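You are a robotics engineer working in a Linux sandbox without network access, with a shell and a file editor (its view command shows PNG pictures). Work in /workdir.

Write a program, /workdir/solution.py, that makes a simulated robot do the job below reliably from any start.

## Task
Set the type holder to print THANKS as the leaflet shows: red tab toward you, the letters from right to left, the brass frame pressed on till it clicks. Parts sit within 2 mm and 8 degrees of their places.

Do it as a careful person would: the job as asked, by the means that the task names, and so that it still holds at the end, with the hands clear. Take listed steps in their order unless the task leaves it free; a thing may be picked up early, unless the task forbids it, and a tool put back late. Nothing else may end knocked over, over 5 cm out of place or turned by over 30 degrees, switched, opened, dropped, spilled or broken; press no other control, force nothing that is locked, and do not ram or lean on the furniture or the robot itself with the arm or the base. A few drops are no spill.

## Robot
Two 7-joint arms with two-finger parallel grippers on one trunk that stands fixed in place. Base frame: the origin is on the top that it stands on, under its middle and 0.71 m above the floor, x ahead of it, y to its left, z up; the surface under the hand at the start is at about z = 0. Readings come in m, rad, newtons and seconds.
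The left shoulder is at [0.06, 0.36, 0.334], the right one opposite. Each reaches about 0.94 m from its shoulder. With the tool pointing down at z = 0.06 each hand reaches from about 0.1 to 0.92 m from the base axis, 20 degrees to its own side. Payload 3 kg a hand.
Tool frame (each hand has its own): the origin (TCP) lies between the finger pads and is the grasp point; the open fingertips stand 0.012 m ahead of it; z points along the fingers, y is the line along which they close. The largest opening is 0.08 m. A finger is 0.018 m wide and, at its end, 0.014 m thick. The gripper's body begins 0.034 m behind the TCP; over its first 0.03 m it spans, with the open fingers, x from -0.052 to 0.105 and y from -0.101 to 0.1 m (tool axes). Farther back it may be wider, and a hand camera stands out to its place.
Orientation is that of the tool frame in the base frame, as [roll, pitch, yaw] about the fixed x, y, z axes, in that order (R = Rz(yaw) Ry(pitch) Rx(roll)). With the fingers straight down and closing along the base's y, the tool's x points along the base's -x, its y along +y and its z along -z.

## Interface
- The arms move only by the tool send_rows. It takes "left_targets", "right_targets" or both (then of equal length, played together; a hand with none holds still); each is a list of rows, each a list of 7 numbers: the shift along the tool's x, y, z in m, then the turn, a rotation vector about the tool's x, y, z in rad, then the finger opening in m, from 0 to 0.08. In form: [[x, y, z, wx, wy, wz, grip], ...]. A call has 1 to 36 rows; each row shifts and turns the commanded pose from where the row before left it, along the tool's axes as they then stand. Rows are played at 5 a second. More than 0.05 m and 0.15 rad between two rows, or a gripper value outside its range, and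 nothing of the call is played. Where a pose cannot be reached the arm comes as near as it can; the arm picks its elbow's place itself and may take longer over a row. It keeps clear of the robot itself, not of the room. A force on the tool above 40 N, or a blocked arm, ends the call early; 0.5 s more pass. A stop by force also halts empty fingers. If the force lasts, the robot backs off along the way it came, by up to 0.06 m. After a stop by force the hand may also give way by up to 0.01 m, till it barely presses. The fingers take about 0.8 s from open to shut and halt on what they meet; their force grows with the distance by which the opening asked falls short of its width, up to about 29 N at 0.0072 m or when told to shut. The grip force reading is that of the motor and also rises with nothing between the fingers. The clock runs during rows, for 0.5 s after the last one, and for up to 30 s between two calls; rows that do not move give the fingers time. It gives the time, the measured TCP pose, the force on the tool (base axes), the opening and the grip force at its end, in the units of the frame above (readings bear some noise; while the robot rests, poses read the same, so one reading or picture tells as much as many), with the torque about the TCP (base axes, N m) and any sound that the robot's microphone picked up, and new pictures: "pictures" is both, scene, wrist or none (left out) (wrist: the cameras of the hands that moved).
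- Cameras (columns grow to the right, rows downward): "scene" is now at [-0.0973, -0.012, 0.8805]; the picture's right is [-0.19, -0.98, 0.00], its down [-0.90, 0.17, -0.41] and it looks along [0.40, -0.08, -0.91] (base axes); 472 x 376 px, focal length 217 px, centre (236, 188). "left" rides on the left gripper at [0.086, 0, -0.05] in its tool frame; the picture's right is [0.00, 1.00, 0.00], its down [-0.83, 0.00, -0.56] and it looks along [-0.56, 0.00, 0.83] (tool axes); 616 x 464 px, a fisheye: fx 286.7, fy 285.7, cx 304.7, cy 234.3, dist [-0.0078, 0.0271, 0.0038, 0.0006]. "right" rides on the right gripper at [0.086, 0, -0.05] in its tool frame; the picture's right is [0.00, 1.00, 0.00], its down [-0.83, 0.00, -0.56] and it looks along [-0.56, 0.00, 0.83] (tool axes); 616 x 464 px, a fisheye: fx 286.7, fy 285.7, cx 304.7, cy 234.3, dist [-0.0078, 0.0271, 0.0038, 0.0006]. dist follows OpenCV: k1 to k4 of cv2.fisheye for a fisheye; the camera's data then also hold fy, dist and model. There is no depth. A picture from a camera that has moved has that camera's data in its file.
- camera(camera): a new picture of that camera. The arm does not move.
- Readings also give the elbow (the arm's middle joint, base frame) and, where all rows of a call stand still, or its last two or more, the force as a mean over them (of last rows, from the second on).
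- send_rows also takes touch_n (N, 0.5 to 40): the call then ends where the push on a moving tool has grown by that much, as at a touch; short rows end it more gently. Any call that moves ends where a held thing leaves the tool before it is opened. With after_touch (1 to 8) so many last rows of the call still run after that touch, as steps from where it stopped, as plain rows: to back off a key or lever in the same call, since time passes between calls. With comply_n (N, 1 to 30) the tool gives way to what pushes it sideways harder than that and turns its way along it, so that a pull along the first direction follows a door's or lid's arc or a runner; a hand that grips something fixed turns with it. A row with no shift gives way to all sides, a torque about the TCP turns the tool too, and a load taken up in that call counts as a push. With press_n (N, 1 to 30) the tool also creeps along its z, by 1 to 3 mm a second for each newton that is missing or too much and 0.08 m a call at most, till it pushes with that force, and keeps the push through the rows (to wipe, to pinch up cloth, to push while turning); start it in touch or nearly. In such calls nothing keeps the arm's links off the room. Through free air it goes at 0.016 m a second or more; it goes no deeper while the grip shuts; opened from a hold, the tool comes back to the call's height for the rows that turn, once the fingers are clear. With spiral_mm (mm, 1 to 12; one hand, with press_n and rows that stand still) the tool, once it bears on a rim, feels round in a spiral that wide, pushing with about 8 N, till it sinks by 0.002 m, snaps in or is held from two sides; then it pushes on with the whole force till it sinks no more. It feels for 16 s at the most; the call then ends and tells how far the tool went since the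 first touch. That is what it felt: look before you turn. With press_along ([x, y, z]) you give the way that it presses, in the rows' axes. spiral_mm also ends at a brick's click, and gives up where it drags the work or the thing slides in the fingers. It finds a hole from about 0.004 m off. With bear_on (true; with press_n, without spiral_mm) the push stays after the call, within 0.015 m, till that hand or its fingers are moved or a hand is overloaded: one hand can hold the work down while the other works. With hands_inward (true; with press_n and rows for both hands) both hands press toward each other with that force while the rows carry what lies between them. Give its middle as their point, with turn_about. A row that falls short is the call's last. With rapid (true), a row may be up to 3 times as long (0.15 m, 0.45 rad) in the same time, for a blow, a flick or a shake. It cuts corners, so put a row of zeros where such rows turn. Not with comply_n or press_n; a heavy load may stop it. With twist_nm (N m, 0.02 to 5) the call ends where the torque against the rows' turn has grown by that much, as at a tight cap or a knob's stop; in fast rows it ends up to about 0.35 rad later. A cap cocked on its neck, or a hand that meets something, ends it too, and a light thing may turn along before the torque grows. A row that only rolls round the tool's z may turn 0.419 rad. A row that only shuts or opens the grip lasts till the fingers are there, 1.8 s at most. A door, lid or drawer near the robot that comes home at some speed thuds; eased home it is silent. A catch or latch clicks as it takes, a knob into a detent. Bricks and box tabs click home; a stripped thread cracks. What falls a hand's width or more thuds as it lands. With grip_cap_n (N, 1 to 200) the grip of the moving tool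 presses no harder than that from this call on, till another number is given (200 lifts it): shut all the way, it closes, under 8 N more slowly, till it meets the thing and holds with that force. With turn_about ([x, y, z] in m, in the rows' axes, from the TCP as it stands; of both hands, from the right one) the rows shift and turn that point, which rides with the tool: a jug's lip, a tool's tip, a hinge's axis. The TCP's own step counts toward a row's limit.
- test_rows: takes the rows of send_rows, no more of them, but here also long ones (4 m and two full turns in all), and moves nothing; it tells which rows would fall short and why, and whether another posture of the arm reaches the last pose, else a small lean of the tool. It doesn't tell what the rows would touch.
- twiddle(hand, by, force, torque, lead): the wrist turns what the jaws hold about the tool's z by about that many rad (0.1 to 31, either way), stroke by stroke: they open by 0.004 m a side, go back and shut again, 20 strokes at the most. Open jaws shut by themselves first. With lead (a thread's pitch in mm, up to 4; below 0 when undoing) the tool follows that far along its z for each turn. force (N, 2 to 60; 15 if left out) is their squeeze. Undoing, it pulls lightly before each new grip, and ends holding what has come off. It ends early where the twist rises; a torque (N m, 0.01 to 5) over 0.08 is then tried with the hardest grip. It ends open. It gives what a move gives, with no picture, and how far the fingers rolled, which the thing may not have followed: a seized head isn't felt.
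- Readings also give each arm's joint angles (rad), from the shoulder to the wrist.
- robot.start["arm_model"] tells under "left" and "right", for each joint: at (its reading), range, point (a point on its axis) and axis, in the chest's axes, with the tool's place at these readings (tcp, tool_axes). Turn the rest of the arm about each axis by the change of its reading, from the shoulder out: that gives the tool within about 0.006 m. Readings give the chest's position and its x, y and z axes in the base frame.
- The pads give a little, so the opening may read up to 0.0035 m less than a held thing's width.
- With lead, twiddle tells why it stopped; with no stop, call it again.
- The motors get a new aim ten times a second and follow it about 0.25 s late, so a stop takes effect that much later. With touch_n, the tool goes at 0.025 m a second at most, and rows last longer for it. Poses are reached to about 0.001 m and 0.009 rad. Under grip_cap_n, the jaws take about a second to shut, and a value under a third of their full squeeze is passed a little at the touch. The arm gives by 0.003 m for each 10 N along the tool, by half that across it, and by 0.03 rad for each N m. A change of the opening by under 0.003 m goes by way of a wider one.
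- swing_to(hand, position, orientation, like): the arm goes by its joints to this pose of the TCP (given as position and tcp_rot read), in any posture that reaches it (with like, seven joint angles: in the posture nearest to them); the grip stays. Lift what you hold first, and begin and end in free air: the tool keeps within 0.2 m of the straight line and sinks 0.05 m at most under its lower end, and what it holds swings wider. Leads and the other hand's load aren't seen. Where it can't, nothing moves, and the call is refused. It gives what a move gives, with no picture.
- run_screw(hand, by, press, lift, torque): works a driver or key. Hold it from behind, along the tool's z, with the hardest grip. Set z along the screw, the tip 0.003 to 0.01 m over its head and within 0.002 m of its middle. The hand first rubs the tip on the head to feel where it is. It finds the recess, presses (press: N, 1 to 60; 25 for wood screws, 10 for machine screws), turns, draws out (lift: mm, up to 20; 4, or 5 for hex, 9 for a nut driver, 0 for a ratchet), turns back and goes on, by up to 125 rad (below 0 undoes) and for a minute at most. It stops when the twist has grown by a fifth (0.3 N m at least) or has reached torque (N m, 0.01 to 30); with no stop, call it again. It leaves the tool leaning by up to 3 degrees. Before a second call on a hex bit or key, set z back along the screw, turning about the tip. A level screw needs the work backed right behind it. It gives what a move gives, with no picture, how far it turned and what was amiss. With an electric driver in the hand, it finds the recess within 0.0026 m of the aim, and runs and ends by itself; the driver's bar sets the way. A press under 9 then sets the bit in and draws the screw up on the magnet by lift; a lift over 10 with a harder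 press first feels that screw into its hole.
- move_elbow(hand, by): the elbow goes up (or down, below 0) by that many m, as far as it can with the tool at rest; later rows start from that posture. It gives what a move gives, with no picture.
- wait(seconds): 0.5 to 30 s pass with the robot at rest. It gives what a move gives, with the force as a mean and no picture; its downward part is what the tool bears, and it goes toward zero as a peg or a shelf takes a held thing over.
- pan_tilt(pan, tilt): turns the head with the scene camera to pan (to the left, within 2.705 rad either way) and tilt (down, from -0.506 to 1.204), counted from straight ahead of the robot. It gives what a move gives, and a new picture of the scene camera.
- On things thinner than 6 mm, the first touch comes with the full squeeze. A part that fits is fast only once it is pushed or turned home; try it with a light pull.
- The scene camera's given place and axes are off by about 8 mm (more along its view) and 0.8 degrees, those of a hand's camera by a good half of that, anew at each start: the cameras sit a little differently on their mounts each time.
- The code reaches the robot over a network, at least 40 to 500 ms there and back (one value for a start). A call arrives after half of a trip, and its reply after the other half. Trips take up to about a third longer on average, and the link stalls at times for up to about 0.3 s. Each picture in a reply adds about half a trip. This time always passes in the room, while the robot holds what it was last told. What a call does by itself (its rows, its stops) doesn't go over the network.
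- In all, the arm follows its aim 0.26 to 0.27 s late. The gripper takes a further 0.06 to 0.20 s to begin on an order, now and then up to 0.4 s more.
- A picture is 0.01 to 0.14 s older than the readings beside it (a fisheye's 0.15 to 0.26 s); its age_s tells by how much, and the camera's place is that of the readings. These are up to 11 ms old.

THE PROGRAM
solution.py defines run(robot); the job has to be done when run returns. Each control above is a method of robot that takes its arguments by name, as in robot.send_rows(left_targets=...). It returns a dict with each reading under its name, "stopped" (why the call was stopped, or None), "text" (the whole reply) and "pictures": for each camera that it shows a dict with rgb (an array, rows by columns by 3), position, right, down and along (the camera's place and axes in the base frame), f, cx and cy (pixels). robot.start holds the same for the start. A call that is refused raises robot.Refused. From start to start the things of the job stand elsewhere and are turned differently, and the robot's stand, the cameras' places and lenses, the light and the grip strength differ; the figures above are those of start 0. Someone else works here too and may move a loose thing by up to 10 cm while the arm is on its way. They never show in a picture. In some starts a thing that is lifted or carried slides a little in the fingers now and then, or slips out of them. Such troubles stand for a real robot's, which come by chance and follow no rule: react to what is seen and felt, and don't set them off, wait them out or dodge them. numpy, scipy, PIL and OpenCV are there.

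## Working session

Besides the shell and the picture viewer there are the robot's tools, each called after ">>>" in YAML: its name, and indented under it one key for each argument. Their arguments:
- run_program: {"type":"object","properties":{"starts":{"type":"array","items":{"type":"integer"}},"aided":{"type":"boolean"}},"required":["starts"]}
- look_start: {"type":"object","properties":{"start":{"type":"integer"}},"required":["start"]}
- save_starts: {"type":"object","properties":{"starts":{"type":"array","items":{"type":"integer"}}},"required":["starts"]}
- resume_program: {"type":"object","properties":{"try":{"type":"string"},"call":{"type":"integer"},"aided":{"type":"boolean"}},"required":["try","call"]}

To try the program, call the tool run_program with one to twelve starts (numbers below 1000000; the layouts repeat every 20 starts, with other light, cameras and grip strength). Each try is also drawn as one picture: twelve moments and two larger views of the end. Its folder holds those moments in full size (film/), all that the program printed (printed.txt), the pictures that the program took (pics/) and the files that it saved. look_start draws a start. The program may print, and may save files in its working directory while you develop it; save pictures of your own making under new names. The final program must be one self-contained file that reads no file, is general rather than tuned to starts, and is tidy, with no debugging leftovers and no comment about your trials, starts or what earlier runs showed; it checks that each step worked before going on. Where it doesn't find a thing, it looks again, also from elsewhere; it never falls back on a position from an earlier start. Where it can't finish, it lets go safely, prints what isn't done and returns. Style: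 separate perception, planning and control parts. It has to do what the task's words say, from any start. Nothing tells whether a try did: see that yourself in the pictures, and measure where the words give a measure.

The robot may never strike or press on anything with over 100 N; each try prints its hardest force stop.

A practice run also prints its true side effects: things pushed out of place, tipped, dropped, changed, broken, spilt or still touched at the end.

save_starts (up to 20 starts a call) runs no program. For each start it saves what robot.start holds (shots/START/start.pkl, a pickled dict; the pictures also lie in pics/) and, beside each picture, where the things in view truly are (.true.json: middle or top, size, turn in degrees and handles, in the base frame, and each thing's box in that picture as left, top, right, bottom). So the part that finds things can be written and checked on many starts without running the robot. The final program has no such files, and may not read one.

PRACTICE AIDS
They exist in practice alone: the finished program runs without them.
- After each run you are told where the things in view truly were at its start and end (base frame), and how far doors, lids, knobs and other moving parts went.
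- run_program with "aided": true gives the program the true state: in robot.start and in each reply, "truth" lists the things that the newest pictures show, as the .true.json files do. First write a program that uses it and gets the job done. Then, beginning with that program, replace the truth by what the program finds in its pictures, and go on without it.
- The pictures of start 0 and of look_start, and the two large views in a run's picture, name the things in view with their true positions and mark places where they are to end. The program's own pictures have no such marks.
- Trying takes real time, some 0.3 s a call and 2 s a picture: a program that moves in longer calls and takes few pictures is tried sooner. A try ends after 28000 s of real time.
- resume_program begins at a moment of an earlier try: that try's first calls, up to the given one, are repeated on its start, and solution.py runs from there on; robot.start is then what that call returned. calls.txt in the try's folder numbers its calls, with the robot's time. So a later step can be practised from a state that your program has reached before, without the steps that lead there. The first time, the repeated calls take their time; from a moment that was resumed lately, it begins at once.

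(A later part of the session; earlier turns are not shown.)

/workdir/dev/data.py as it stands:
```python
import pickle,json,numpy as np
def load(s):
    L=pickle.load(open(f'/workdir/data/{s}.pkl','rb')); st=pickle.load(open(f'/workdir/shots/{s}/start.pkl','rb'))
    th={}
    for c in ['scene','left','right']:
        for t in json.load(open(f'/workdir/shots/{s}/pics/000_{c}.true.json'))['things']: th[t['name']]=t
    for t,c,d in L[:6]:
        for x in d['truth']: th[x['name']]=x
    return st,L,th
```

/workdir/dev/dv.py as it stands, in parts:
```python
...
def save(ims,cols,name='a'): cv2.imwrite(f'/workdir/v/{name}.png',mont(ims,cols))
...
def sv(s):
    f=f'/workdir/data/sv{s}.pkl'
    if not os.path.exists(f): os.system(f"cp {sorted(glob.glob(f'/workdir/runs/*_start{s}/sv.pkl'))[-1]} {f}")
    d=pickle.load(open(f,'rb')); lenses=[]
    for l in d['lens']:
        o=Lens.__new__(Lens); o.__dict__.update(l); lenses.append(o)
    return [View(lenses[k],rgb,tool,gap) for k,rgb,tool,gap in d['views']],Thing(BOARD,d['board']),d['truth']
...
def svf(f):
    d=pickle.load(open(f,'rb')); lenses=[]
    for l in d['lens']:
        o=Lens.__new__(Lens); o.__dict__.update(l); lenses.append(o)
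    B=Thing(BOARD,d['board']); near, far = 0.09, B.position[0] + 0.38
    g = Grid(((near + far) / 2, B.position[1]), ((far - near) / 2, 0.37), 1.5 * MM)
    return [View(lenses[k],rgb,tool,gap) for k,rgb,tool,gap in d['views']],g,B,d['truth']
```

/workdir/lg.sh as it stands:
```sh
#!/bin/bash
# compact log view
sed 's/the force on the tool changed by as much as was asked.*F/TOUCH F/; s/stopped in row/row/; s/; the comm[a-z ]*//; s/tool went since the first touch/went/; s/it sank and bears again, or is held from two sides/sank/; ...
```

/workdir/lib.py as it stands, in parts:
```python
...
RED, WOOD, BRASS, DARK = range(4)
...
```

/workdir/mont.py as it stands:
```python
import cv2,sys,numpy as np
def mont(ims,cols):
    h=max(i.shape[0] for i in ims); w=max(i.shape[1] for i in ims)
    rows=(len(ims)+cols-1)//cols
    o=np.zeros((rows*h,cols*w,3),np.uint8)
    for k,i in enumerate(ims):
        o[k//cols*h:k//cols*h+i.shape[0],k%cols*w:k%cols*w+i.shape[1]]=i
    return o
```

>>> run_program:
  starts: [44,59,41,45,42,40,43,49,51,52,53,56]
  aided: true

```text
start 44: the program ran to its end; ended at 1120 s after 551 calls; force stops 0; side effects: none; picture: runs/026_start44/film.png
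truly, at the start (base frame, m): type holder middle [0.248, -0.045, 0.023], turned -91.0 degrees; letter t block middle [0.471, -0.096, 0.014], turned 110.0 degrees; letter h block middle [0.476, 0.039, 0.014], turned -168.0 degrees; letter a block middle [0.459, 0.002, 0.01], turned -87.0 degrees; letter n block middle [0.356, -0.156, 0.026], turned -41.0 degrees; letter k block middle [0.231, 0.084, 0.026], turned -11.0 degrees; letter s block middle [0.347, 0.144, 0.018], turned 128.0 degrees; brass frame middle [0.157, -0.042, 0.02], turned -105.0 degrees; flask lid middle [0.717, -0.188, 0.147], turned -90.0 degrees; stamp leaflet middle [0.617, 0.126, 0.133], turned -95.0 degrees; vacuum flask middle [0.717, -0.188, 0.073], turned -90.0 degrees; remote control middle [0.679, -0.242, 0.007], turned -99.0 degrees; frosted glass bowl middle [0.693, -0.37, 0.021], turned -90.0 degrees; phone stand middle [0.402, -0.273, 0.037], turned -114.0 degrees; olive gel pen cap middle [0.4, 0.114, 0.004], turned 81.0 degrees; long grey twin marker cap middle [0.313, 0.277, 0.012], turned -88.0 degrees
truly, at the end (base frame, m): type holder middle [0.244, -0.044, 0.023], turned -91.0 degrees; letter t block middle [0.249, -0.103, 0.036], turned -91.0 degrees; letter h block middle [0.249, -0.08, 0.036], turned 88.0 degrees; letter a block middle [0.249, -0.056, 0.036], turned -91.0 degrees; letter n block middle [0.249, -0.033, 0.036], turned -91.0 degrees; letter k block middle [0.25, -0.009, 0.036], turned -91.0 degrees; letter s block middle [0.25, 0.014, 0.036], turned 89.0 degrees; brass frame middle [0.249, -0.044, 0.03], turned -91.0 degrees; pen holder middle [0.427, 0.525, 0.051], turned -84.0 degrees; wooden pen tray middle [0.235, -0.6, 0.012], turned 0.0 degrees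; grey rollerball pen middle [0.284, 0.515, 0.005], turned -92.0 degrees; wiping cloth middle [0.475, -0.62, 0.001], its own corners [[0.376, -0.512, 0.001], [0.365, -0.705, 0.003], [0.561, -0.719, 0.004], [0.573, -0.525, 0.003]], 100% lying open; aqua click pen middle [0.35, 0.456, 0.005], turned -104.0 degrees; thick black marker middle [0.282, 0.453, 0.008], turned -97.0 degrees; black brush pen middle [0.323, 0.434, 0.005], turned -98.0 degrees
truly, parts that move: pen button slides from 0 (shut) to 5 (open) mm: -0 at the start, -0 to -0 on the way, -0 at the end
Looking again: the job is making no headway
Looking again: the right hand did not get there (out of reach)
Looking again: the right hand did not get there (out of reach)
Done: the holder is set for THANKS and the frame is on.

start 59: the program ran to its end; ended at 613 s after 290 calls; force stops 0; side effects: none; picture: runs/026_start59/film.png
truly, at the start (base frame, m): type holder middle [0.287, 0.001, 0.023], turned -88.0 degrees; letter t block middle [0.273, -0.129, 0.026], turned 149.0 degrees; letter h block middle [0.518, -0.113, 0.014], turned 45.0 degrees; letter a block middle [0.402, -0.14, 0.014], turned -100.0 degrees; letter n block middle [0.27, 0.119, 0.026], turned -147.0 degrees; letter k block middle [0.522, 0.0, 0.014], turned -131.0 degrees; letter s block middle [0.408, 0.117, 0.026], turned -27.0 degrees; brass frame middle [0.216, -0.001, 0.02], turned -88.0 degrees; flask lid middle [0.767, -0.138, 0.147], turned -90.0 degrees; vacuum flask middle [0.767, -0.138, 0.073], turned -90.0 degrees; stamp leaflet middle [0.667, 0.132, 0.133], turned -92.0 degrees; remote control middle [0.729, -0.192, 0.007], turned -99.0 degrees; frosted glass bowl middle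 [0.743, -0.32, 0.021], turned -90.0 degrees; phone stand middle [0.452, -0.223, 0.037], turned -114.0 degrees; olive gel pen cap middle [0.45, 0.164, 0.004], turned 81.0 degrees; plain twin-tip pen cap middle [0.372, 0.262, 0.004], turned -142.0 degrees
truly, at the end (base frame, m): type holder middle [0.286, -0.001, 0.023], turned -90.0 degrees; letter t block middle [0.292, -0.059, 0.036], turned -90.0 degrees; letter h block middle [0.291, -0.036, 0.036], turned 90.0 degrees; letter a block middle [0.292, -0.013, 0.036], turned -90.0 degrees; letter n block middle [0.291, 0.011, 0.036], turned 90.0 degrees; letter k block middle [0.291, 0.034, 0.036], turned -89.0 degrees; letter s block middle [0.291, 0.058, 0.036], turned -89.0 degrees; brass frame middle [0.291, -0.001, 0.03], turned -90.0 degrees; pen holder middle [0.477, 0.576, 0.051], turned -83.0 degrees; grey rollerball pen middle [0.334, 0.565, 0.005], turned -92.0 degrees; olive gel pen middle [0.333, 0.529, 0.004], turned -94.0 degrees; wooden pen tray middle [0.285, -0.55, 0.012], turned 0.0 degrees; thick black marker middle [0.332, 0.503, 0.008], turned -97.0 degrees; aqua click pen middle [0.4, 0.506, 0.005], turned -104.0 degrees; black brush pen middle [0.373, 0.484, 0.005], turned -98.0 degrees; long double marker cap middle [0.302, 0.483, 0.006], turned 81.0 degrees
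truly, parts that move: pen button slides from 0 (shut) to 5 (open) mm: -0 at the start, -0 to -0 on the way, -0 at the end; right table drawer slides from 0 (shut) to 280 (open) mm: 0 at the start, 0 to 0 on the way, 0 at the end
Looking again: the fingers met something beside the frame
Looking again: the fingers met something beside the frame
Done: the holder is set for THANKS and the frame is on.

start 41: the program ran to its end; ended at 1022 s after 451 calls; force stops 0; side effects: none; picture: runs/026_start41/film.png
truly, at the start (base frame, m): type holder middle [0.234, -0.063, 0.023], turned -93.0 degrees; letter t block middle [0.299, 0.109, 0.012], turned -175.0 degrees; letter h block middle [0.457, 0.058, 0.014], turned 175.0 degrees; letter a block middle [0.459, -0.175, 0.014], turned 29.0 degrees; letter n block middle [0.461, 0.097, 0.01], turned 74.0 degrees; letter k block middle [0.186, 0.098, 0.012], turned -160.0 degrees; letter s block middle [0.319, -0.004, 0.026], turned -91.0 degrees; brass frame middle [0.162, -0.06, 0.02], turned -93.0 degrees; flask lid middle [0.717, -0.188, 0.147], turned -90.0 degrees; stamp leaflet middle [0.618, 0.13, 0.133], turned -97.0 degrees; phone stand middle [0.402, -0.273, 0.037], turned -114.0 degrees; letter l block middle [0.38, -0.1, 0.026], turned -93.0 degrees; vacuum flask middle [0.717, -0.188, 0.073], turned -90.0 degrees; letter e block middle [0.32, -0.037, 0.026], turned -93.0 degrees; remote control middle [0.679, -0.242, 0.007], turned -99.0 degrees; stamp work board middle [0.274, -0.065, 0.006], turned -93.0 degrees
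truly, at the end (base frame, m): type holder middle [0.233, -0.063, 0.023], turned -93.0 degrees; letter t block middle [0.235, -0.122, 0.036], turned -93.0 degrees; letter h block middle [0.236, -0.098, 0.036], turned 87.0 degrees; letter a block middle [0.237, -0.075, 0.036], turned -94.0 degrees; letter n block middle [0.238, -0.052, 0.036], turned 87.0 degrees; letter k block middle [0.24, -0.028, 0.036], turned -94.0 degrees; letter s block middle [0.242, -0.005, 0.036], turned -93.0 degrees; brass frame middle [0.238, -0.064, 0.03], turned -93.0 degrees; pen holder middle [0.427, 0.526, 0.051], turned -83.0 degrees; wooden pen tray middle [0.235, -0.6, 0.012], turned 0.0 degrees; grey rollerball pen middle [0.284, 0.515, 0.005], turned -92.0 degrees; aqua click pen middle [0.35, 0.456, 0.005], turned -104.0 degrees; wiping cloth middle [0.475, -0.62, 0.001], its own corners [[0.376, -0.512, 0.001], [0.365, -0.705, 0.003], [0.561, -0.719, 0.004], [0.573, -0.525, 0.003]], 100% lying open; thick black marker middle [0.282, 0.453, 0.008], turned -97.0 degrees; black brush pen middle [0.323, 0.434, 0.005], turned -98.0 degrees
Looking again: there is no way to take the block
Looking again: there is no way to take the block
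Looking again: there is no way to take the block
Looking again: there is no way to take the block
Done: the holder is set for THANKS and the frame is on.

start 45: the program ran to its end; ended at 657 s after 343 calls; force stops 0; side effects: none; picture: runs/026_start45/film.png
truly, at the start (base frame, m): type holder middle [0.306, 0.18, 0.023], turned -97.0 degrees; letter t block middle [0.287, 0.048, 0.026], turned -34.0 degrees; letter h block middle [0.426, -0.014, 0.026], turned -61.0 degrees; letter a block middle [0.505, 0.019, 0.01], turned 89.0 degrees; letter n block middle [0.501, 0.145, 0.014], turned 64.0 degrees; letter k block middle [0.515, -0.028, 0.012], turned -106.0 degrees; letter s block middle [0.398, 0.264, 0.014], turned 14.0 degrees; brass frame middle [0.223, 0.11, 0.02], turned -90.0 degrees; long grey twin marker cap middle [0.363, 0.427, 0.012], turned -88.0 degrees; pen holder middle [0.477, 0.676, 0.051], turned -83.0 degrees; charcoal pencil guard middle [0.369, 0.443, 0.004], turned -88.0 degrees; long red twin marker cap middle [0.362, 0.434, 0.005], turned -88.0 degrees; letter l block middle [0.443, 0.08, 0.026], turned -90.0 degrees; black sign pen middle [0.357, 0.539, 0.005], turned -99.0 degrees; blue gel pen cap middle [0.35, 0.416, 0.009], turned -89.0 degrees; sketching pencil guard middle [0.373, 0.409, 0.004], turned -90.0 degrees
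truly, at the end (base frame, m): type holder middle [0.306, 0.162, 0.023], turned -90.0 degrees; letter t block middle [0.311, 0.104, 0.036], turned -90.0 degrees; letter h block middle [0.311, 0.127, 0.036], turned -90.0 degrees; letter a block middle [0.311, 0.151, 0.036], turned -90.0 degrees; letter n block middle [0.311, 0.174, 0.036], turned -90.0 degrees; letter k block middle [0.311, 0.197, 0.036], turned -90.0 degrees; letter s block middle [0.311, 0.221, 0.036], turned 90.0 degrees; brass frame middle [0.311, 0.162, 0.03], turned -90.0 degrees; pen holder middle [0.477, 0.676, 0.051], turned -83.0 degrees; thick black marker middle [0.332, 0.603, 0.008], turned -97.0 degrees; black brush pen middle [0.373, 0.584, 0.005], turned -98.0 degrees; peach gel pen middle [0.346, 0.565, 0.005], turned -99.0 degrees; grey twin-tip pen middle [0.337, 0.556, 0.004], turned -100.0 degrees; black sign pen middle [0.357, 0.539, 0.005], turned -99.0 degrees; grey rollerball pen middle [0.334, 0.665, 0.005], turned -92.0 degrees; wooden pen tray middle [0.285, -0.45, 0.012], turned 0.0 degrees
truly, parts that move: broad pen nib turns from 0 (shut) to 2 (open) degrees: 0 at the start, 0 to 0 on the way, 0 at the end
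Done: the holder is set for THANKS and the frame is on.

start 42: the program ran to its end; ended at 1613 s after 630 calls; force stops 0; side effects: none; picture: runs/026_start42/film.png
truly, at the start (base frame, m): type holder middle [0.245, 0.06, 0.023], turned -90.0 degrees; letter t block middle [0.457, -0.094, 0.014], turned 60.0 degrees; letter h block middle [0.474, 0.045, 0.014], turned 102.0 degrees; letter a block middle [0.469, 0.182, 0.014], turned 51.0 degrees; letter n block middle [0.311, -0.1, 0.012], turned -161.0 degrees; letter k block middle [0.216, -0.053, 0.026], turned 97.0 degrees; letter s block middle [0.325, 0.021, 0.026], turned 133.0 degrees; brass frame middle [0.173, 0.06, 0.02], turned -90.0 degrees; flask lid middle [0.717, -0.088, 0.147], turned -90.0 degrees; vacuum flask middle [0.717, -0.088, 0.073], turned -90.0 degrees; remote control middle [0.679, -0.142, 0.007], turned -99.0 degrees; frosted glass bowl middle [0.693, -0.27, 0.021], turned -90.0 degrees; stamp leaflet middle [0.624, 0.191, 0.133], turned -94.0 degrees; phone stand middle [0.402, -0.173, 0.037], turned -114.0 degrees; olive gel pen cap middle [0.4, 0.214, 0.004], turned 81.0 degrees; letter l block middle [0.393, 0.03, 0.026], turned -90.0 degrees
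truly, at the end (base frame, m): type holder middle [0.246, 0.052, 0.023], turned -90.0 degrees; letter t block middle [0.252, -0.006, 0.036], turned -90.0 degrees; letter h block middle [0.252, 0.017, 0.036], turned -90.0 degrees; letter a block middle [0.251, 0.041, 0.036], turned -90.0 degrees; letter n block middle [0.252, 0.064, 0.036], turned 90.0 degrees; letter k block middle [0.251, 0.087, 0.036], turned -89.0 degrees; letter s block middle [0.251, 0.111, 0.036], turned 90.0 degrees; brass frame middle [0.362, 0.056, 0.035], turned -100.0 degrees; pen holder middle [0.427, 0.626, 0.051], turned -83.0 degrees; aqua click pen middle [0.35, 0.556, 0.005], turned -104.0 degrees; thick black marker middle [0.282, 0.553, 0.008], turned -97.0 degrees; grey rollerball pen middle [0.284, 0.615, 0.005], turned -92.0 degrees; black brush pen middle [0.323, 0.534, 0.005], turned -98.0 degrees; olive gel pen middle [0.283, 0.579, 0.004], turned -94.0 degrees; black double marker middle [0.317, 0.522, 0.005], turned -99.0 degrees; peach gel pen middle [0.296, 0.515, 0.005], turned -99.0 degrees
truly, parts that move: pen button slides from 0 (shut) to 5 (open) mm: -0 at the start, -0 to -0 on the way, -0 at the end
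Looking again: the right hand did not get there (stopped in row 8 (right hand): the held thing left the tool)
Looking again: there is no way to take the frame
Looking again: there is no way to take the frame
Looking again: there is no way to take the frame
Looking again: there is no way to take the frame
Looking again: there is no way to take the frame
Looking again: there is no way to take the frame
Looking again: there is no way to take the frame
Looking again: there is no way to take the frame
Looking again: there is no way to take the frame
Looking again: there is no way to take the frame
Looking again: there is no way to take the frame
Looking again: there is no way to take the frame
Looking again: the block is not where it was
Not done: letters not set: none; the frame is not on.

start 40: the program ran to its end; ended at 450 s after 229 calls; force stops 0; side effects: none; picture: runs/026_start40/film.png
truly, at the start (base frame, m): type holder middle [0.23, -0.052, 0.023], turned -86.0 degrees; letter t block middle [0.467, 0.093, 0.014], turned 44.0 degrees; letter h block middle [0.222, -0.178, 0.026], turned -130.0 degrees; letter a block middle [0.457, -0.025, 0.014], turned -88.0 degrees; letter n block middle [0.468, -0.08, 0.014], turned -73.0 degrees; letter k block middle [0.298, 0.109, 0.01], turned 99.0 degrees; letter s block middle [0.46, -0.132, 0.014], turned 100.0 degrees; brass frame middle [0.159, -0.057, 0.02], turned -86.0 degrees; stamp leaflet middle [0.637, 0.089, 0.133], turned -90.0 degrees; flask lid middle [0.717, -0.188, 0.147], turned -90.0 degrees; phone stand middle [0.402, -0.273, 0.037], turned -114.0 degrees; frosted glass bowl middle [0.693, -0.37, 0.021], turned -90.0 degrees; olive gel pen cap middle [0.4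, 0.114, 0.004], turned 81.0 degrees; vacuum flask middle [0.717, -0.188, 0.073], turned -90.0 degrees; remote control middle [0.679, -0.242, 0.007], turned -99.0 degrees; wiping cloth middle [0.475, -0.62, 0.001], its own corners [[0.376, -0.512, 0.001], [0.365, -0.705, 0.003], [0.561, -0.719, 0.004], [0.573, -0.525, 0.003]], 100% lying open
truly, at the end (base frame, m): type holder middle [0.23, -0.051, 0.023], turned -86.0 degrees; letter t block middle [0.239, -0.109, 0.036], turned -86.0 degrees; letter h block middle [0.237, -0.085, 0.036], turned -85.0 degrees; letter a block middle [0.236, -0.062, 0.036], turned -86.0 degrees; letter n block middle [0.234, -0.039, 0.036], turned -86.0 degrees; letter k block middle [0.233, -0.015, 0.036], turned -86.0 degrees; letter s block middle [0.231, 0.008, 0.036], turned 94.0 degrees; brass frame middle [0.235, -0.05, 0.03], turned -86.0 degrees; pen holder middle [0.427, 0.526, 0.051], turned -83.0 degrees; wooden pen tray middle [0.235, -0.6, 0.012], turned 0.0 degrees; grey rollerball pen middle [0.284, 0.515, 0.005], turned -92.0 degrees; aqua click pen middle [0.35, 0.456, 0.005], turned -104.0 degrees; wiping cloth middle [0.475, -0.62, 0.001], its own corners [[0.376, -0.512, 0.001], [0.365, -0.705, 0.003], [0.561, -0.719, 0.004], [0.573, -0.525, 0.003]], 100% lying open; thick black marker middle [0.282, 0.453, 0.008], turned -97.0 degrees; black brush pen middle [0.323, 0.434, 0.005], turned -98.0 degrees
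Done: the holder is set for THANKS and the frame is on.

start 43: the program ran to its end; ended at 626 s after 319 calls; force stops 0; side effects: none; picture: runs/026_start43/film.png
truly, at the start (base frame, m): type holder middle [0.254, -0.125, 0.023], turned -94.0 degrees; letter t block middle [0.354, -0.192, 0.014], turned -112.0 degrees; letter h block middle [0.405, -0.197, 0.01], turned 65.0 degrees; letter a block middle [0.155, -0.09, 0.026], turned 24.0 degrees; letter n block middle [0.375, 0.131, 0.014], turned -64.0 degrees; letter k block middle [0.378, -0.145, 0.026], turned 177.0 degrees; letter s block middle [0.363, 0.086, 0.026], turned 90.0 degrees; brass frame middle [0.183, 0.026, 0.02], turned 1.0 degrees; stamp leaflet middle [0.571, 0.069, 0.133], turned -89.0 degrees; phone stand middle [0.402, -0.273, 0.037], turned -114.0 degrees; flask lid middle [0.717, -0.188, 0.147], turned -90.0 degrees; olive gel pen cap middle [0.401, 0.112, 0.004], turned 87.0 degrees; plain twin-tip pen cap middle [0.322, 0.212, 0.004], turned -142.0 degrees; sketching pencil guard middle [0.323, 0.259, 0.004], turned -90.0 degrees; long grey twin marker cap middle [0.313, 0.277, 0.012], turned -88.0 degrees; long black twin marker cap middle [0.312, 0.231, 0.004], turned -90.0 degrees
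truly, at the end (base frame, m): type holder middle [0.251, -0.086, 0.023], turned -91.0 degrees; letter t block middle [0.255, -0.145, 0.036], turned -91.0 degrees; letter h block middle [0.255, -0.121, 0.036], turned 90.0 degrees; letter a block middle [0.256, -0.098, 0.036], turned -91.0 degrees; letter n block middle [0.256, -0.075, 0.036], turned -91.0 degrees; letter k block middle [0.256, -0.051, 0.036], turned -91.0 degrees; letter s block middle [0.257, -0.028, 0.036], turned 89.0 degrees; brass frame middle [0.256, -0.087, 0.03], turned 89.0 degrees; pen holder middle [0.427, 0.525, 0.051], turned -84.0 degrees; wooden pen tray middle [0.235, -0.6, 0.012], turned 0.0 degrees; grey rollerball pen middle [0.284, 0.515, 0.005], turned -92.0 degrees; wiping cloth middle [0.475, -0.62, 0.001], its own corners [[0.376, -0.512, 0.001], [0.365, -0.705, 0.003], [0.561, -0.719, 0.004], [0.573, -0.525, 0.003]], 100% lying open; aqua click pen middle [0.35, 0.456, 0.005], turned -104.0 degrees; thick black marker middle [0.282, 0.453, 0.008], turned -97.0 degrees; black brush pen middle [0.323, 0.434, 0.005], turned -98.0 degrees
truly, parts that move: pen button slides from 0 (shut) to 5 (open) mm: -0 at the start, -0 to -0 on the way, -0 at the end
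Looking again: the block is not where it was
Done: the holder is set for THANKS and the frame is on.

start 49: the program ran to its end; ended at 501 s after 267 calls; force stops 0; side effects: none; picture: runs/026_start49/film.png
truly, at the start (base frame, m): type holder middle [0.307, -0.003, 0.023], turned -87.0 degrees; letter t block middle [0.503, 0.035, 0.014], turned -178.0 degrees; letter h block middle [0.325, -0.123, 0.026], turned 146.0 degrees; letter a block middle [0.296, 0.161, 0.012], turned -15.0 degrees; letter n block middle [0.474, 0.109, 0.026], turned -96.0 degrees; letter k block middle [0.395, 0.178, 0.016], turned 126.0 degrees; letter s block middle [0.431, -0.081, 0.026], turned 67.0 degrees; brass frame middle [0.22, 0.092, 0.02], turned 99.0 degrees; stamp leaflet middle [0.653, 0.221, 0.133], turned -96.0 degrees; phone stand middle [0.452, -0.223, 0.037], turned -114.0 degrees; flask lid middle [0.767, -0.138, 0.147], turned -90.0 degrees; olive gel pen cap middle [0.45, 0.164, 0.004], turned 81.0 degrees; frosted glass bowl middle [0.743, -0.32, 0.021], turned -90.0 degrees; plain twin-tip pen cap middle [0.372, 0.262, 0.004], turned -142.0 degrees; remote control middle [0.729, -0.192, 0.007], turned -99.0 degrees; sketching pencil guard middle [0.373, 0.309, 0.004], turned -90.0 degrees
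truly, at the end (base frame, m): type holder middle [0.304, -0.002, 0.023], turned -87.0 degrees; letter t block middle [0.313, -0.061, 0.036], turned -87.0 degrees; letter h block middle [0.311, -0.037, 0.036], turned 94.0 degrees; letter a block middle [0.31, -0.014, 0.036], turned -87.0 degrees; letter n block middle [0.309, 0.01, 0.036], turned -87.0 degrees; letter k block middle [0.307, 0.033, 0.036], turned -87.0 degrees; letter s block middle [0.306, 0.056, 0.036], turned 93.0 degrees; brass frame middle [0.309, -0.002, 0.03], turned 93.0 degrees; pen holder middle [0.477, 0.576, 0.051], turned -83.0 degrees; grey rollerball pen middle [0.334, 0.565, 0.005], turned -92.0 degrees; wooden pen tray middle [0.285, -0.55, 0.012], turned 0.0 degrees; thick black marker middle [0.332, 0.503, 0.008], turned -97.0 degrees; aqua click pen middle [0.4, 0.506, 0.005], turned -104.0 degrees; black brush pen middle [0.373, 0.484, 0.005], turned -98.0 degrees; black double marker middle [0.367, 0.472, 0.005], turned -99.0 degrees; peach gel pen middle [0.346, 0.465, 0.005], turned -99.0 degrees
truly, parts that move: pen button slides from 0 (shut) to 5 (open) mm: -0 at the start, -0 to -0 on the way, -0 at the end; right table drawer slides from 0 (shut) to 280 (open) mm: 0 at the start, 0 to 0 on the way, 0 at the end
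Done: the holder is set for THANKS and the frame is on.

start 51: the program ran to its end; ended at 666 s after 288 calls; force stops 0; side effects: none; picture: runs/026_start51/film.png
truly, at the start (base frame, m): type holder middle [0.245, 0.01, 0.023], turned -90.0 degrees; letter t block middle [0.473, -0.095, 0.014], turned 155.0 degrees; letter h block middle [0.196, -0.165, 0.014], turned -7.0 degrees; letter a block middle [0.353, -0.013, 0.026], turned 158.0 degrees; letter n block middle [0.37, 0.16, 0.015], turned -142.0 degrees; letter k block middle [0.292, -0.145, 0.014], turned -64.0 degrees; letter s block middle [0.341, -0.08, 0.026], turned 178.0 degrees; brass frame middle [0.173, 0.01, 0.02], turned -90.0 degrees; stamp leaflet middle [0.581, 0.253, 0.133], turned -85.0 degrees; flask lid middle [0.717, -0.138, 0.147], turned -90.0 degrees; olive gel pen cap middle [0.4, 0.162, 0.004], turned 81.0 degrees; vacuum flask middle [0.717, -0.138, 0.073], turned -90.0 degrees; frosted glass bowl middle [0.693, -0.32, 0.021], turned -90.0 degrees; frosted gel pen cap middle [0.319, 0.187, 0.004], turned -102.0 degrees; plain twin-tip pen cap middle [0.322, 0.262, 0.004], turned -142.0 degrees; remote control middle [0.679, -0.192, 0.007], turned -99.0 degrees
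truly, at the end (base frame, m): type holder middle [0.245, 0.01, 0.023], turned -90.0 degrees; letter t block middle [0.25, -0.048, 0.036], turned -90.0 degrees; letter h block middle [0.25, -0.025, 0.036], turned 90.0 degrees; letter a block middle [0.25, -0.001, 0.036], turned -90.0 degrees; letter n block middle [0.249, 0.022, 0.036], turned 90.0 degrees; letter k block middle [0.25, 0.045, 0.036], turned -90.0 degrees; letter s block middle [0.249, 0.069, 0.036], turned 90.0 degrees; brass frame middle [0.25, 0.01, 0.03], turned -90.0 degrees; pen holder middle [0.427, 0.575, 0.051], turned -84.0 degrees; grey rollerball pen middle [0.284, 0.565, 0.005], turned -92.0 degrees; aqua click pen middle [0.35, 0.506, 0.005], turned -104.0 degrees; thick black marker middle [0.282, 0.503, 0.008], turned -97.0 degrees; wooden pen tray middle [0.235, -0.55, 0.012], turned 0.0 degrees; black brush pen middle [0.323, 0.484, 0.005], turned -98.0 degrees; black double marker middle [0.317, 0.472, 0.005], turned -99.0 degrees; peach gel pen middle [0.296, 0.465, 0.005], turned -99.0 degrees
truly, parts that move: pen button slides from 0 (shut) to 5 (open) mm: -0 at the start, -0 to -0 on the way, -0 at the end
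Done: the holder is set for THANKS and the frame is on.

start 52: the program ran to its end; ended at 670 s after 310 calls; force stops 0; side effects: none; picture: runs/026_start52/film.png
truly, at the start (base frame, m): type holder middle [0.32, -0.117, 0.023], turned -87.0 degrees; letter t block middle [0.462, -0.155, 0.012], turned 168.0 degrees; letter h block middle [0.518, -0.115, 0.014], turned 112.0 degrees; letter a block middle [0.511, 0.114, 0.014], turned 72.0 degrees; letter n block middle [0.227, 0.129, 0.026], turned 171.0 degrees; letter k block middle [0.436, 0.082, 0.026], turned 175.0 degrees; letter s block middle [0.501, 0.027, 0.014], turned 58.0 degrees; brass frame middle [0.223, 0.01, 0.02], turned -90.0 degrees; stamp leaflet middle [0.656, 0.148, 0.133], turned -92.0 degrees; flask lid middle [0.767, -0.138, 0.147], turned -90.0 degrees; olive gel pen cap middle [0.45, 0.164, 0.004], turned 81.0 degrees; frosted gel pen cap middle [0.369, 0.187, 0.004], turned -102.0 degrees; letter e block middle [0.38, 0.04, 0.026], turned -90.0 degrees; plain twin-tip pen cap middle [0.372, 0.262, 0.004], turned -142.0 degrees; letter l block middle [0.443, -0.02, 0.026], turned -90.0 degrees; peach gel pen cap middle [0.357, 0.244, 0.005], turned -170.0 degrees
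truly, at the end (base frame, m): type holder middle [0.308, -0.044, 0.023], turned -91.0 degrees; letter t block middle [0.312, -0.102, 0.036], turned -90.0 degrees; letter h block middle [0.313, -0.079, 0.036], turned 90.0 degrees; letter a block middle [0.313, -0.056, 0.036], turned -91.0 degrees; letter n block middle [0.313, -0.032, 0.036], turned 89.0 degrees; letter k block middle [0.314, -0.008, 0.036], turned -91.0 degrees; letter s block middle [0.314, 0.015, 0.036], turned -91.0 degrees; brass frame middle [0.313, -0.044, 0.03], turned -91.0 degrees; pen holder middle [0.477, 0.575, 0.051], turned -84.0 degrees; grey rollerball pen middle [0.334, 0.565, 0.005], turned -92.0 degrees; wooden pen tray middle [0.285, -0.55, 0.012], turned 0.0 degrees; thick black marker middle [0.332, 0.503, 0.008], turned -97.0 degrees; aqua click pen middle [0.4, 0.506, 0.005], turned -104.0 degrees; black brush pen middle [0.373, 0.484, 0.005], turned -98.0 degrees; black double marker middle [0.367, 0.472, 0.005], turned -99.0 degrees; peach gel pen middle [0.346, 0.465, 0.005], turned -99.0 degrees
truly, parts that move: pen button slides from 0 (shut) to 5 (open) mm: -0 at the start, -0 to -0 on the way, -0 at the end
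Looking again: the block is not where it was
Done: the holder is set for THANKS and the frame is on.

start 53: the program ran to its end; ended at 503 s after 264 calls; force stops 0; side effects: none; picture: runs/026_start53/film.png
truly, at the start (base frame, m): type holder middle [0.313, 0.086, 0.023], turned -92.0 degrees; letter t block middle [0.403, 0.155, 0.026], turned -2.0 degrees; letter h block middle [0.395, 0.243, 0.012], turned 14.0 degrees; letter a block middle [0.504, 0.277, 0.014], turned 175.0 degrees; letter n block middle [0.46, 0.295, 0.012], turned 162.0 degrees; letter k block middle [0.513, -0.01, 0.018], turned -119.0 degrees; letter s block middle [0.392, -0.016, 0.026], turned 81.0 degrees; brass frame middle [0.241, 0.088, 0.02], turned -92.0 degrees; stamp leaflet middle [0.652, 0.292, 0.133], turned -87.0 degrees; flask lid middle [0.767, -0.038, 0.147], turned -90.0 degrees; plain twin-tip pen cap middle [0.372, 0.362, 0.004], turned -142.0 degrees; long grey twin marker cap middle [0.363, 0.427, 0.012], turned -88.0 degrees; sketching pencil guard middle [0.373, 0.409, 0.004], turned -90.0 degrees; long black twin marker cap middle [0.362, 0.381, 0.004], turned -90.0 degrees; long fine liner cap middle [0.361, 0.4, 0.005], turned -90.0 degrees; olive gel pen cap middle [0.447, 0.244, 0.004], turned -99.0 degrees
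truly, at the end (base frame, m): type holder middle [0.312, 0.085, 0.023], turned -92.0 degrees; letter t block middle [0.315, 0.027, 0.036], turned -92.0 degrees; letter h block middle [0.316, 0.05, 0.036], turned -92.0 degrees; letter a block middle [0.317, 0.073, 0.036], turned -92.0 degrees; letter n block middle [0.318, 0.097, 0.036], turned 88.0 degrees; letter k block middle [0.318, 0.12, 0.036], turned -92.0 degrees; letter s block middle [0.32, 0.143, 0.036], turned 88.0 degrees; brass frame middle [0.317, 0.085, 0.03], turned -92.0 degrees; pen holder middle [0.477, 0.675, 0.051], turned -84.0 degrees; thick black marker middle [0.332, 0.603, 0.008], turned -97.0 degrees; black double marker middle [0.367, 0.572, 0.005], turned -99.0 degrees; black brush pen middle [0.373, 0.584, 0.005], turned -98.0 degrees; long double marker cap middle [0.302, 0.583, 0.006], turned 81.0 degrees; peach gel pen middle [0.346, 0.565, 0.005], turned -99.0 degrees; olive gel pen middle [0.333, 0.629, 0.004], turned -94.0 degrees; grey twin-tip pen middle [0.337, 0.556, 0.004], turned -100.0 degrees
truly, parts that move: pen button slides from 0 (shut) to 5 (open) mm: -0 at the start, -0 to -0 on the way, -0 at the end
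Done: the holder is set for THANKS and the frame is on.

start 56: the program ran to its end; ended at 1526 s after 541 calls; force stops 3, the hardest at 40 N; side effects: none; picture: runs/026_start56/film.png
truly, at the start (base frame, m): type holder middle [0.232, -0.055, 0.023], turned -87.0 degrees; letter t block middle [0.312, -0.177, 0.026], turned 11.0 degrees; letter h block middle [0.409, -0.209, 0.01], turned 122.0 degrees; letter a block middle [0.374, 0.144, 0.01], turned 31.0 degrees; letter n block middle [0.489, -0.146, 0.014], turned 0.0 degrees; letter k block middle [0.473, -0.105, 0.014], turned -105.0 degrees; letter s block middle [0.262, 0.056, 0.026], turned -7.0 degrees; brass frame middle [0.16, -0.058, 0.02], turned -87.0 degrees; stamp leaflet middle [0.595, 0.193, 0.133], turned -79.0 degrees; flask lid middle [0.717, -0.188, 0.147], turned -90.0 degrees; olive gel pen cap middle [0.4, 0.114, 0.004], turned 81.0 degrees; phone stand middle [0.402, -0.273, 0.037], turned -114.0 degrees; letter l block middle [0.381, -0.078, 0.026], turned -87.0 degrees; vacuum flask middle [0.717, -0.188, 0.073], turned -90.0 degrees; frosted glass bowl middle [0.693, -0.37, 0.021], turned -90.0 degrees; letter e block middle [0.316, -0.021, 0.026], turned -87.0 degrees
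truly, at the end (base frame, m): type holder middle [0.232, -0.055, 0.023], turned -87.0 degrees; letter t block middle [0.312, -0.177, 0.026], turned 11.0 degrees; letter h block middle [0.41, -0.208, 0.01], turned 71.0 degrees; letter a block middle [0.374, 0.144, 0.01], turned 31.0 degrees; letter n block middle [0.489, -0.146, 0.014], turned 0.0 degrees; letter k block middle [0.473, -0.105, 0.014], turned -105.0 degrees; letter s block middle [0.262, 0.056, 0.026], turned -7.0 degrees; brass frame middle [0.16, -0.058, 0.02], turned -87.0 degrees; pen holder middle [0.427, 0.525, 0.051], turned -84.0 degrees; grey rollerball pen middle [0.284, 0.515, 0.005], turned -92.0 degrees; wooden pen tray middle [0.235, -0.6, 0.012], turned 0.0 degrees; olive gel pen middle [0.283, 0.479, 0.004], turned -94.0 degrees; aqua click pen middle [0.35, 0.456, 0.005], turned -104.0 degrees; wiping cloth middle [0.475, -0.62, 0.001], its own corners [[0.376, -0.512, 0.001], [0.365, -0.705, 0.003], [0.561, -0.719, 0.004], [0.573, -0.525, 0.003]], 100% lying open; thick black marker middle [0.282, 0.453, 0.008], turned -97.0 degrees; black brush pen middle [0.323, 0.434, 0.005], turned -98.0 degrees
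truly, parts that move: pen button slides from 0 (shut) to 5 (open) mm: -0 at the start, -0 to -0 on the way, -0 at the end
Looking again: the right hand did not get there (stopped in row 13 (right hand): the force on the tool passed its limit at 40 N (the readings are from after the stop))
Looking again: the block is not where it was
Looking again: the right hand did not get there (stopped in row 13 (right hand): the force on the tool passed its limit at 40 N (the readings are from after the stop))
Looking again: the block is not where it was
Looking again: the block is not where it was
Looking again: the fingers met something beside the block
Looking again: the block is not where it was
Looking again: the block is not where it was
Looking again: the block is not where it was
Looking again: the block is not where it was
Looking again: the block is not where it was
Looking again: the right hand did not get there (stopped in row 13 (right hand): the force on the tool passed its limit at 40 N (the readings are from after the stop))
Looking again: the block is not where it was
Looking again: the block is not where it was
Not done: letters not set: T H A N K S; the frame is not on.
```

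```bash
cd /workdir; ./lg.sh 026_start56 330 | head -42
```

```text
[54 98s] SCENE filled set() holder [237.1,-55.0,34.0] -87.6 frame [160.1,-58.0,26.4] None@410,-208,10t90
[56 132s]   >> row 13 (right hand): the force on the tool passed its limit at 40 N (the readings are from after the stop); the co F [[0.3,-0.6,0.7]]
[56 132s] TROUBLE the right hand did not get there (row 13 (right hand): the force on the tool passed its limit at 40 N (the readings are from after the stop))
[84 186s] SCENE filled set() holder [237.2,-54.8,34.0] -87.6 frame [160.2,-57.8,26.4] None@410,-208,12t93 N@489,-146,12t0 K@473,-105,12t0 L@381,-79,24t0
[87 222s] TROUBLE the block is not where it was
[87 222s]   v1 again block FAILED truth letter h [0.2,-0.8,1.6] tilt 90
[90 230s] PLAN block None tilt93 right c2.6 w20/32 y62p-23>y105p58 lean12 rest0 at [388.1,27.2]
[92 237s] TROUBLE the block is not where it was
[92 237s]   v2 again block FAILED truth letter h [0.2,-0.8,1.6] tilt 90
[121 299s] SCENE filled set() holder [237.2,-55.2,34.0] -87.6 frame [160.3,-58.1,26.4] None@409,-208,11t92 N@489,-147,12t0
[123 333s]   >> row 13 (right hand): the force on the tool passed its limit at 40 N (the readings are from after the stop); the co F [[0,-0.1,0.8]]
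[123 333s] TROUBLE the right hand did not get there (row 13 (right hand): the force on the tool passed its limit at 40 N (the readings are from after the stop))
[151 389s] SCENE filled set() holder [237.3,-54.9,34.0] -87.6 frame [160.6,-57.8,26.5] None@410,-208,10t92 N@489,-147,12t0
[154 424s] TROUBLE the block is not where it was
[154 424s]   v3 again block FAILED truth letter h [-0.5,-0.2,0.3] tilt 90
[157 431s] PLAN block None tilt92 right c1.9 w20/32 y59p-27>y-0p57 lean8 rest0 at [366.0,-154.2]
[159 437s] TROUBLE the block is not where it was
[159 437s]   v4 again block FAILED truth letter h [-0.5,-0.2,0.3] tilt 90
[188 493s] SCENE filled set() holder [237.4,-55.1,34.0] -87.6 frame [160.5,-58.2,26.5] None@409,-208,11t92 None@201,-105,26t99
[191 527s] TROUBLE the block is not where it was
[191 527s]   v5 again block FAILED truth letter h [-0.9,-0.5,1.2] tilt 90
[194 535s] PLAN block None tilt92 right c1.8 w20/32 y59p-27>y-15p57 lean8 rest0 at [395.4,-137.8]
[196 540s] TROUBLE the block is not where it was
[196 540s]   v6 again block FAILED truth letter h [-0.9,-0.5,1.2] tilt 90
[224 599s] SCENE filled set() holder [237.1,-55.1,33.9] -87.5 frame [160.0,-58.1,26.4] None@410,-208,10t92 N@489,-147,12t0 None@512,242,17t111 L@381,-79,24t0 E@308,-21,33t41
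[227 634s] TROUBLE the block is not where it was
[227 634s]   v7 again block FAILED truth letter h [-0.1,-0.9,-0.1] tilt 90
[232 650s] TROUBLE the block is not where it was
[232 650s]   v8 again block FAILED truth letter a [136.3,98.0,6.3] tilt 90
[236 665s] PLAN block None tilt92 left c0.9 w20/32 y-119p-3>y-180p-5 lean0 rest90 at [396.1,-153.1]
[238 675s]   v9 again block 0.50 [-0.1,-5.6,-3.6] [1.1,0.7,0.1] truth letter h [-3.2,5.0,-0.1] tilt 90
[243 689s] TROUBLE the block is not where it was
[243 689s]   v10 again block FAILED truth letter h [-3.2,5.0,-0.1] tilt 90
[246 698s] PLAN block None tilt93 left c0.9 w20/32 y-120p3>y-180p-0 lean0 rest90 at [396.1,-153.1]
[248 708s]   v11 again block 0.64 [0,-1.5,-0.8] [0.8,0.2,-0.5] truth letter h [-4.1,6.4,-0.1] tilt 90
[253 714s]   >> row 5 (left hand): TOUCH F [[0.2,0.1,1.0]]
[253 714s] TROUBLE the fingers met something beside the block
[281 771s] SCENE filled set() holder [237.1,-55.1,34.0] -87.5 frame [160.1,-58.0,26.4] None@409,-208,11t91 N@489,-147,12t0
[284 806s] TROUBLE the block is not where it was
[284 806s]   v12 again block FAILED truth letter h [-1.9,-1.8,1.0] tilt 90
[287 814s] PLAN block None tilt91 right c1.9 w20/32 y58p-26>y-0p57 lean8 rest0 at [366.2,-154.2]
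[289 820s] TROUBLE the block is not where it was
```

```bash
cd /workdir && ./lg.sh 026_start42 260 | grep -v "test:" | sed -n '/PLAN frame/,$p' | head -30; ./lg.sh 026_start42 260 | tail -8
```

```text
[275 579s] PLAN frame None tilt0 right c1.6 w54/66 y90p0>y90p-0 SEAT
[277 582s]   v39 again frame 0.87 [-0.2,0.2,0] [0,0,0.1] truth brass fr [-0.5,0.7,-0.5] tilt 0
[283 592s]   >> row 8 (right hand): the held thing left the toolF [[-0.7,0.1,-0.1]]
[283 592s] TROUBLE the right hand did not get there (row 8 (right hand): the held thing left the tool)
[313 652s] SCENE filled {0,1,2,3,4,5} holder [251.0,51.9,34.0] -89.7 frame [357.6,55.8,26.5] L@400,27,24t0 None@365,128,41t103
[313 652s] TROUBLE there is no way to take the frame
[339 734s] SCENE filled {0,1,2,3,4,5} holder [251.3,52.0,34.0] -89.7 frame [357.9,56.8,26.5] L@400,27,24t0
[339 734s] TROUBLE there is no way to take the frame
[365 814s] SCENE filled {0,1,2,3,4,5} holder [251.3,52.1,34.0] -89.7 frame [357.6,55.6,26.5] L@400,27,24t0
[365 814s] TROUBLE there is no way to take the frame
[391 881s] SCENE filled {0,1,2,3,4,5} holder [251.4,52.0,34.0] -89.7 frame [357.6,57.3,26.5] L@400,27,24t0
[391 881s] TROUBLE there is no way to take the frame
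[417 959s] SCENE filled {0,1,2,3,4,5} holder [251.1,52.1,34.0] -89.7 frame [357.7,56.1,26.5] L@397,27,24t10
[417 959s] TROUBLE there is no way to take the frame
[443 1041s] SCENE filled {0,1,2,3,4,5} holder [251.0,52.0,34.0] -89.6 frame [357.9,56.4,26.5] L@400,27,24t0 None@350,89,34t111
[443 1041s] TROUBLE there is no way to take the frame
[469 1122s] SCENE filled {0,1,2,3,4,5} holder [250.9,51.9,34.0] -89.6 frame [554.6,86.0,26.5] L@400,27,24t0 None@353,88,28t86
[469 1122s] TROUBLE there is no way to take the frame
[495 1201s] SCENE filled {0,1,2,3,4,5} holder [251.3,51.9,34.0] -89.7 frame [357.5,56.4,26.5] L@400,27,24t0
[495 1201s] TROUBLE there is no way to take the frame
[521 1282s] SCENE filled {0,1,2,3,4,5} holder [251.3,52.2,34.0] -89.7 frame [357.4,56.6,26.4] L@400,27,24t0
[521 1282s] TROUBLE there is no way to take the frame
[547 1355s] SCENE filled {0,1,2,3,4,5} holder [251.1,52.1,34.0] -89.6 frame [357.7,56.6,26.5] L@400,27,24t0 None@352,45,44t117
[547 1355s] TROUBLE there is no way to take the frame
[573 1426s] SCENE filled {0,1,2,3,4,5} holder [251.5,52.0,34.0] -89.7 frame [358.0,57.3,26.5] L@400,27,24t0
[573 1426s] TROUBLE there is no way to take the frame
[599 1493s] SCENE filled {0,1,2,3,4,5} holder [251.1,52.1,34.0] -89.6 frame [357.9,56.4,26.5] L@400,27,24t0
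[599 1493s] TROUBLE there is no way to take the frame
[625 1575s] SCENE filled {0,1,2,3,4,5} holder [251.1,52.1,34.0] -89.6 frame [358.0,56.9,26.5] L@400,27,24t0 None@366,129,46t119
[626 1575s] PLAN block None tilt119 right c2.7 w28/40 y73p5>y14p7 lean8 rest103 at [179.3,-31.1]
[573 1426s] TROUBLE there is no way to take the frame
[599 1493s] SCENE filled {0,1,2,3,4,5} holder [251.1,52.1,34.0] -89.6 frame [357.9,56.4,26.5] L@400,27,24t0
[599 1493s] TROUBLE there is no way to take the frame
[625 1575s] SCENE filled {0,1,2,3,4,5} holder [251.1,52.1,34.0] -89.6 frame [358.0,56.9,26.5] L@400,27,24t0 None@366,129,46t119
[626 1575s] PLAN block None tilt119 right c2.7 w28/40 y73p5>y14p7 lean8 rest103 at [179.3,-31.1]
[628 1604s] TROUBLE the block is not where it was
[628 1604s]   v40 again block FAILED truth letter e [9.5,41.2,18.8] tilt 84
[630 1613s] END real 1705 s
```

```bash
cd /workdir/dev && export OMP_NUM_THREADS=1 && python - <<'E'
from dv import *
V,g,B,tr=svf('/workdir/runs/026_start56/sv.pkl')
ims=[]
for v in (V[3],V[11]):
    ims+=[v.rgb[...,::-1].astype('u1'), (np.dstack([v.cues[...,BRASS],v.cues[...,WOOD],v.cues[...,RED]])*255).astype('u1')]
save(ims,2)
print(len(V))
E
```

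```text
16
```

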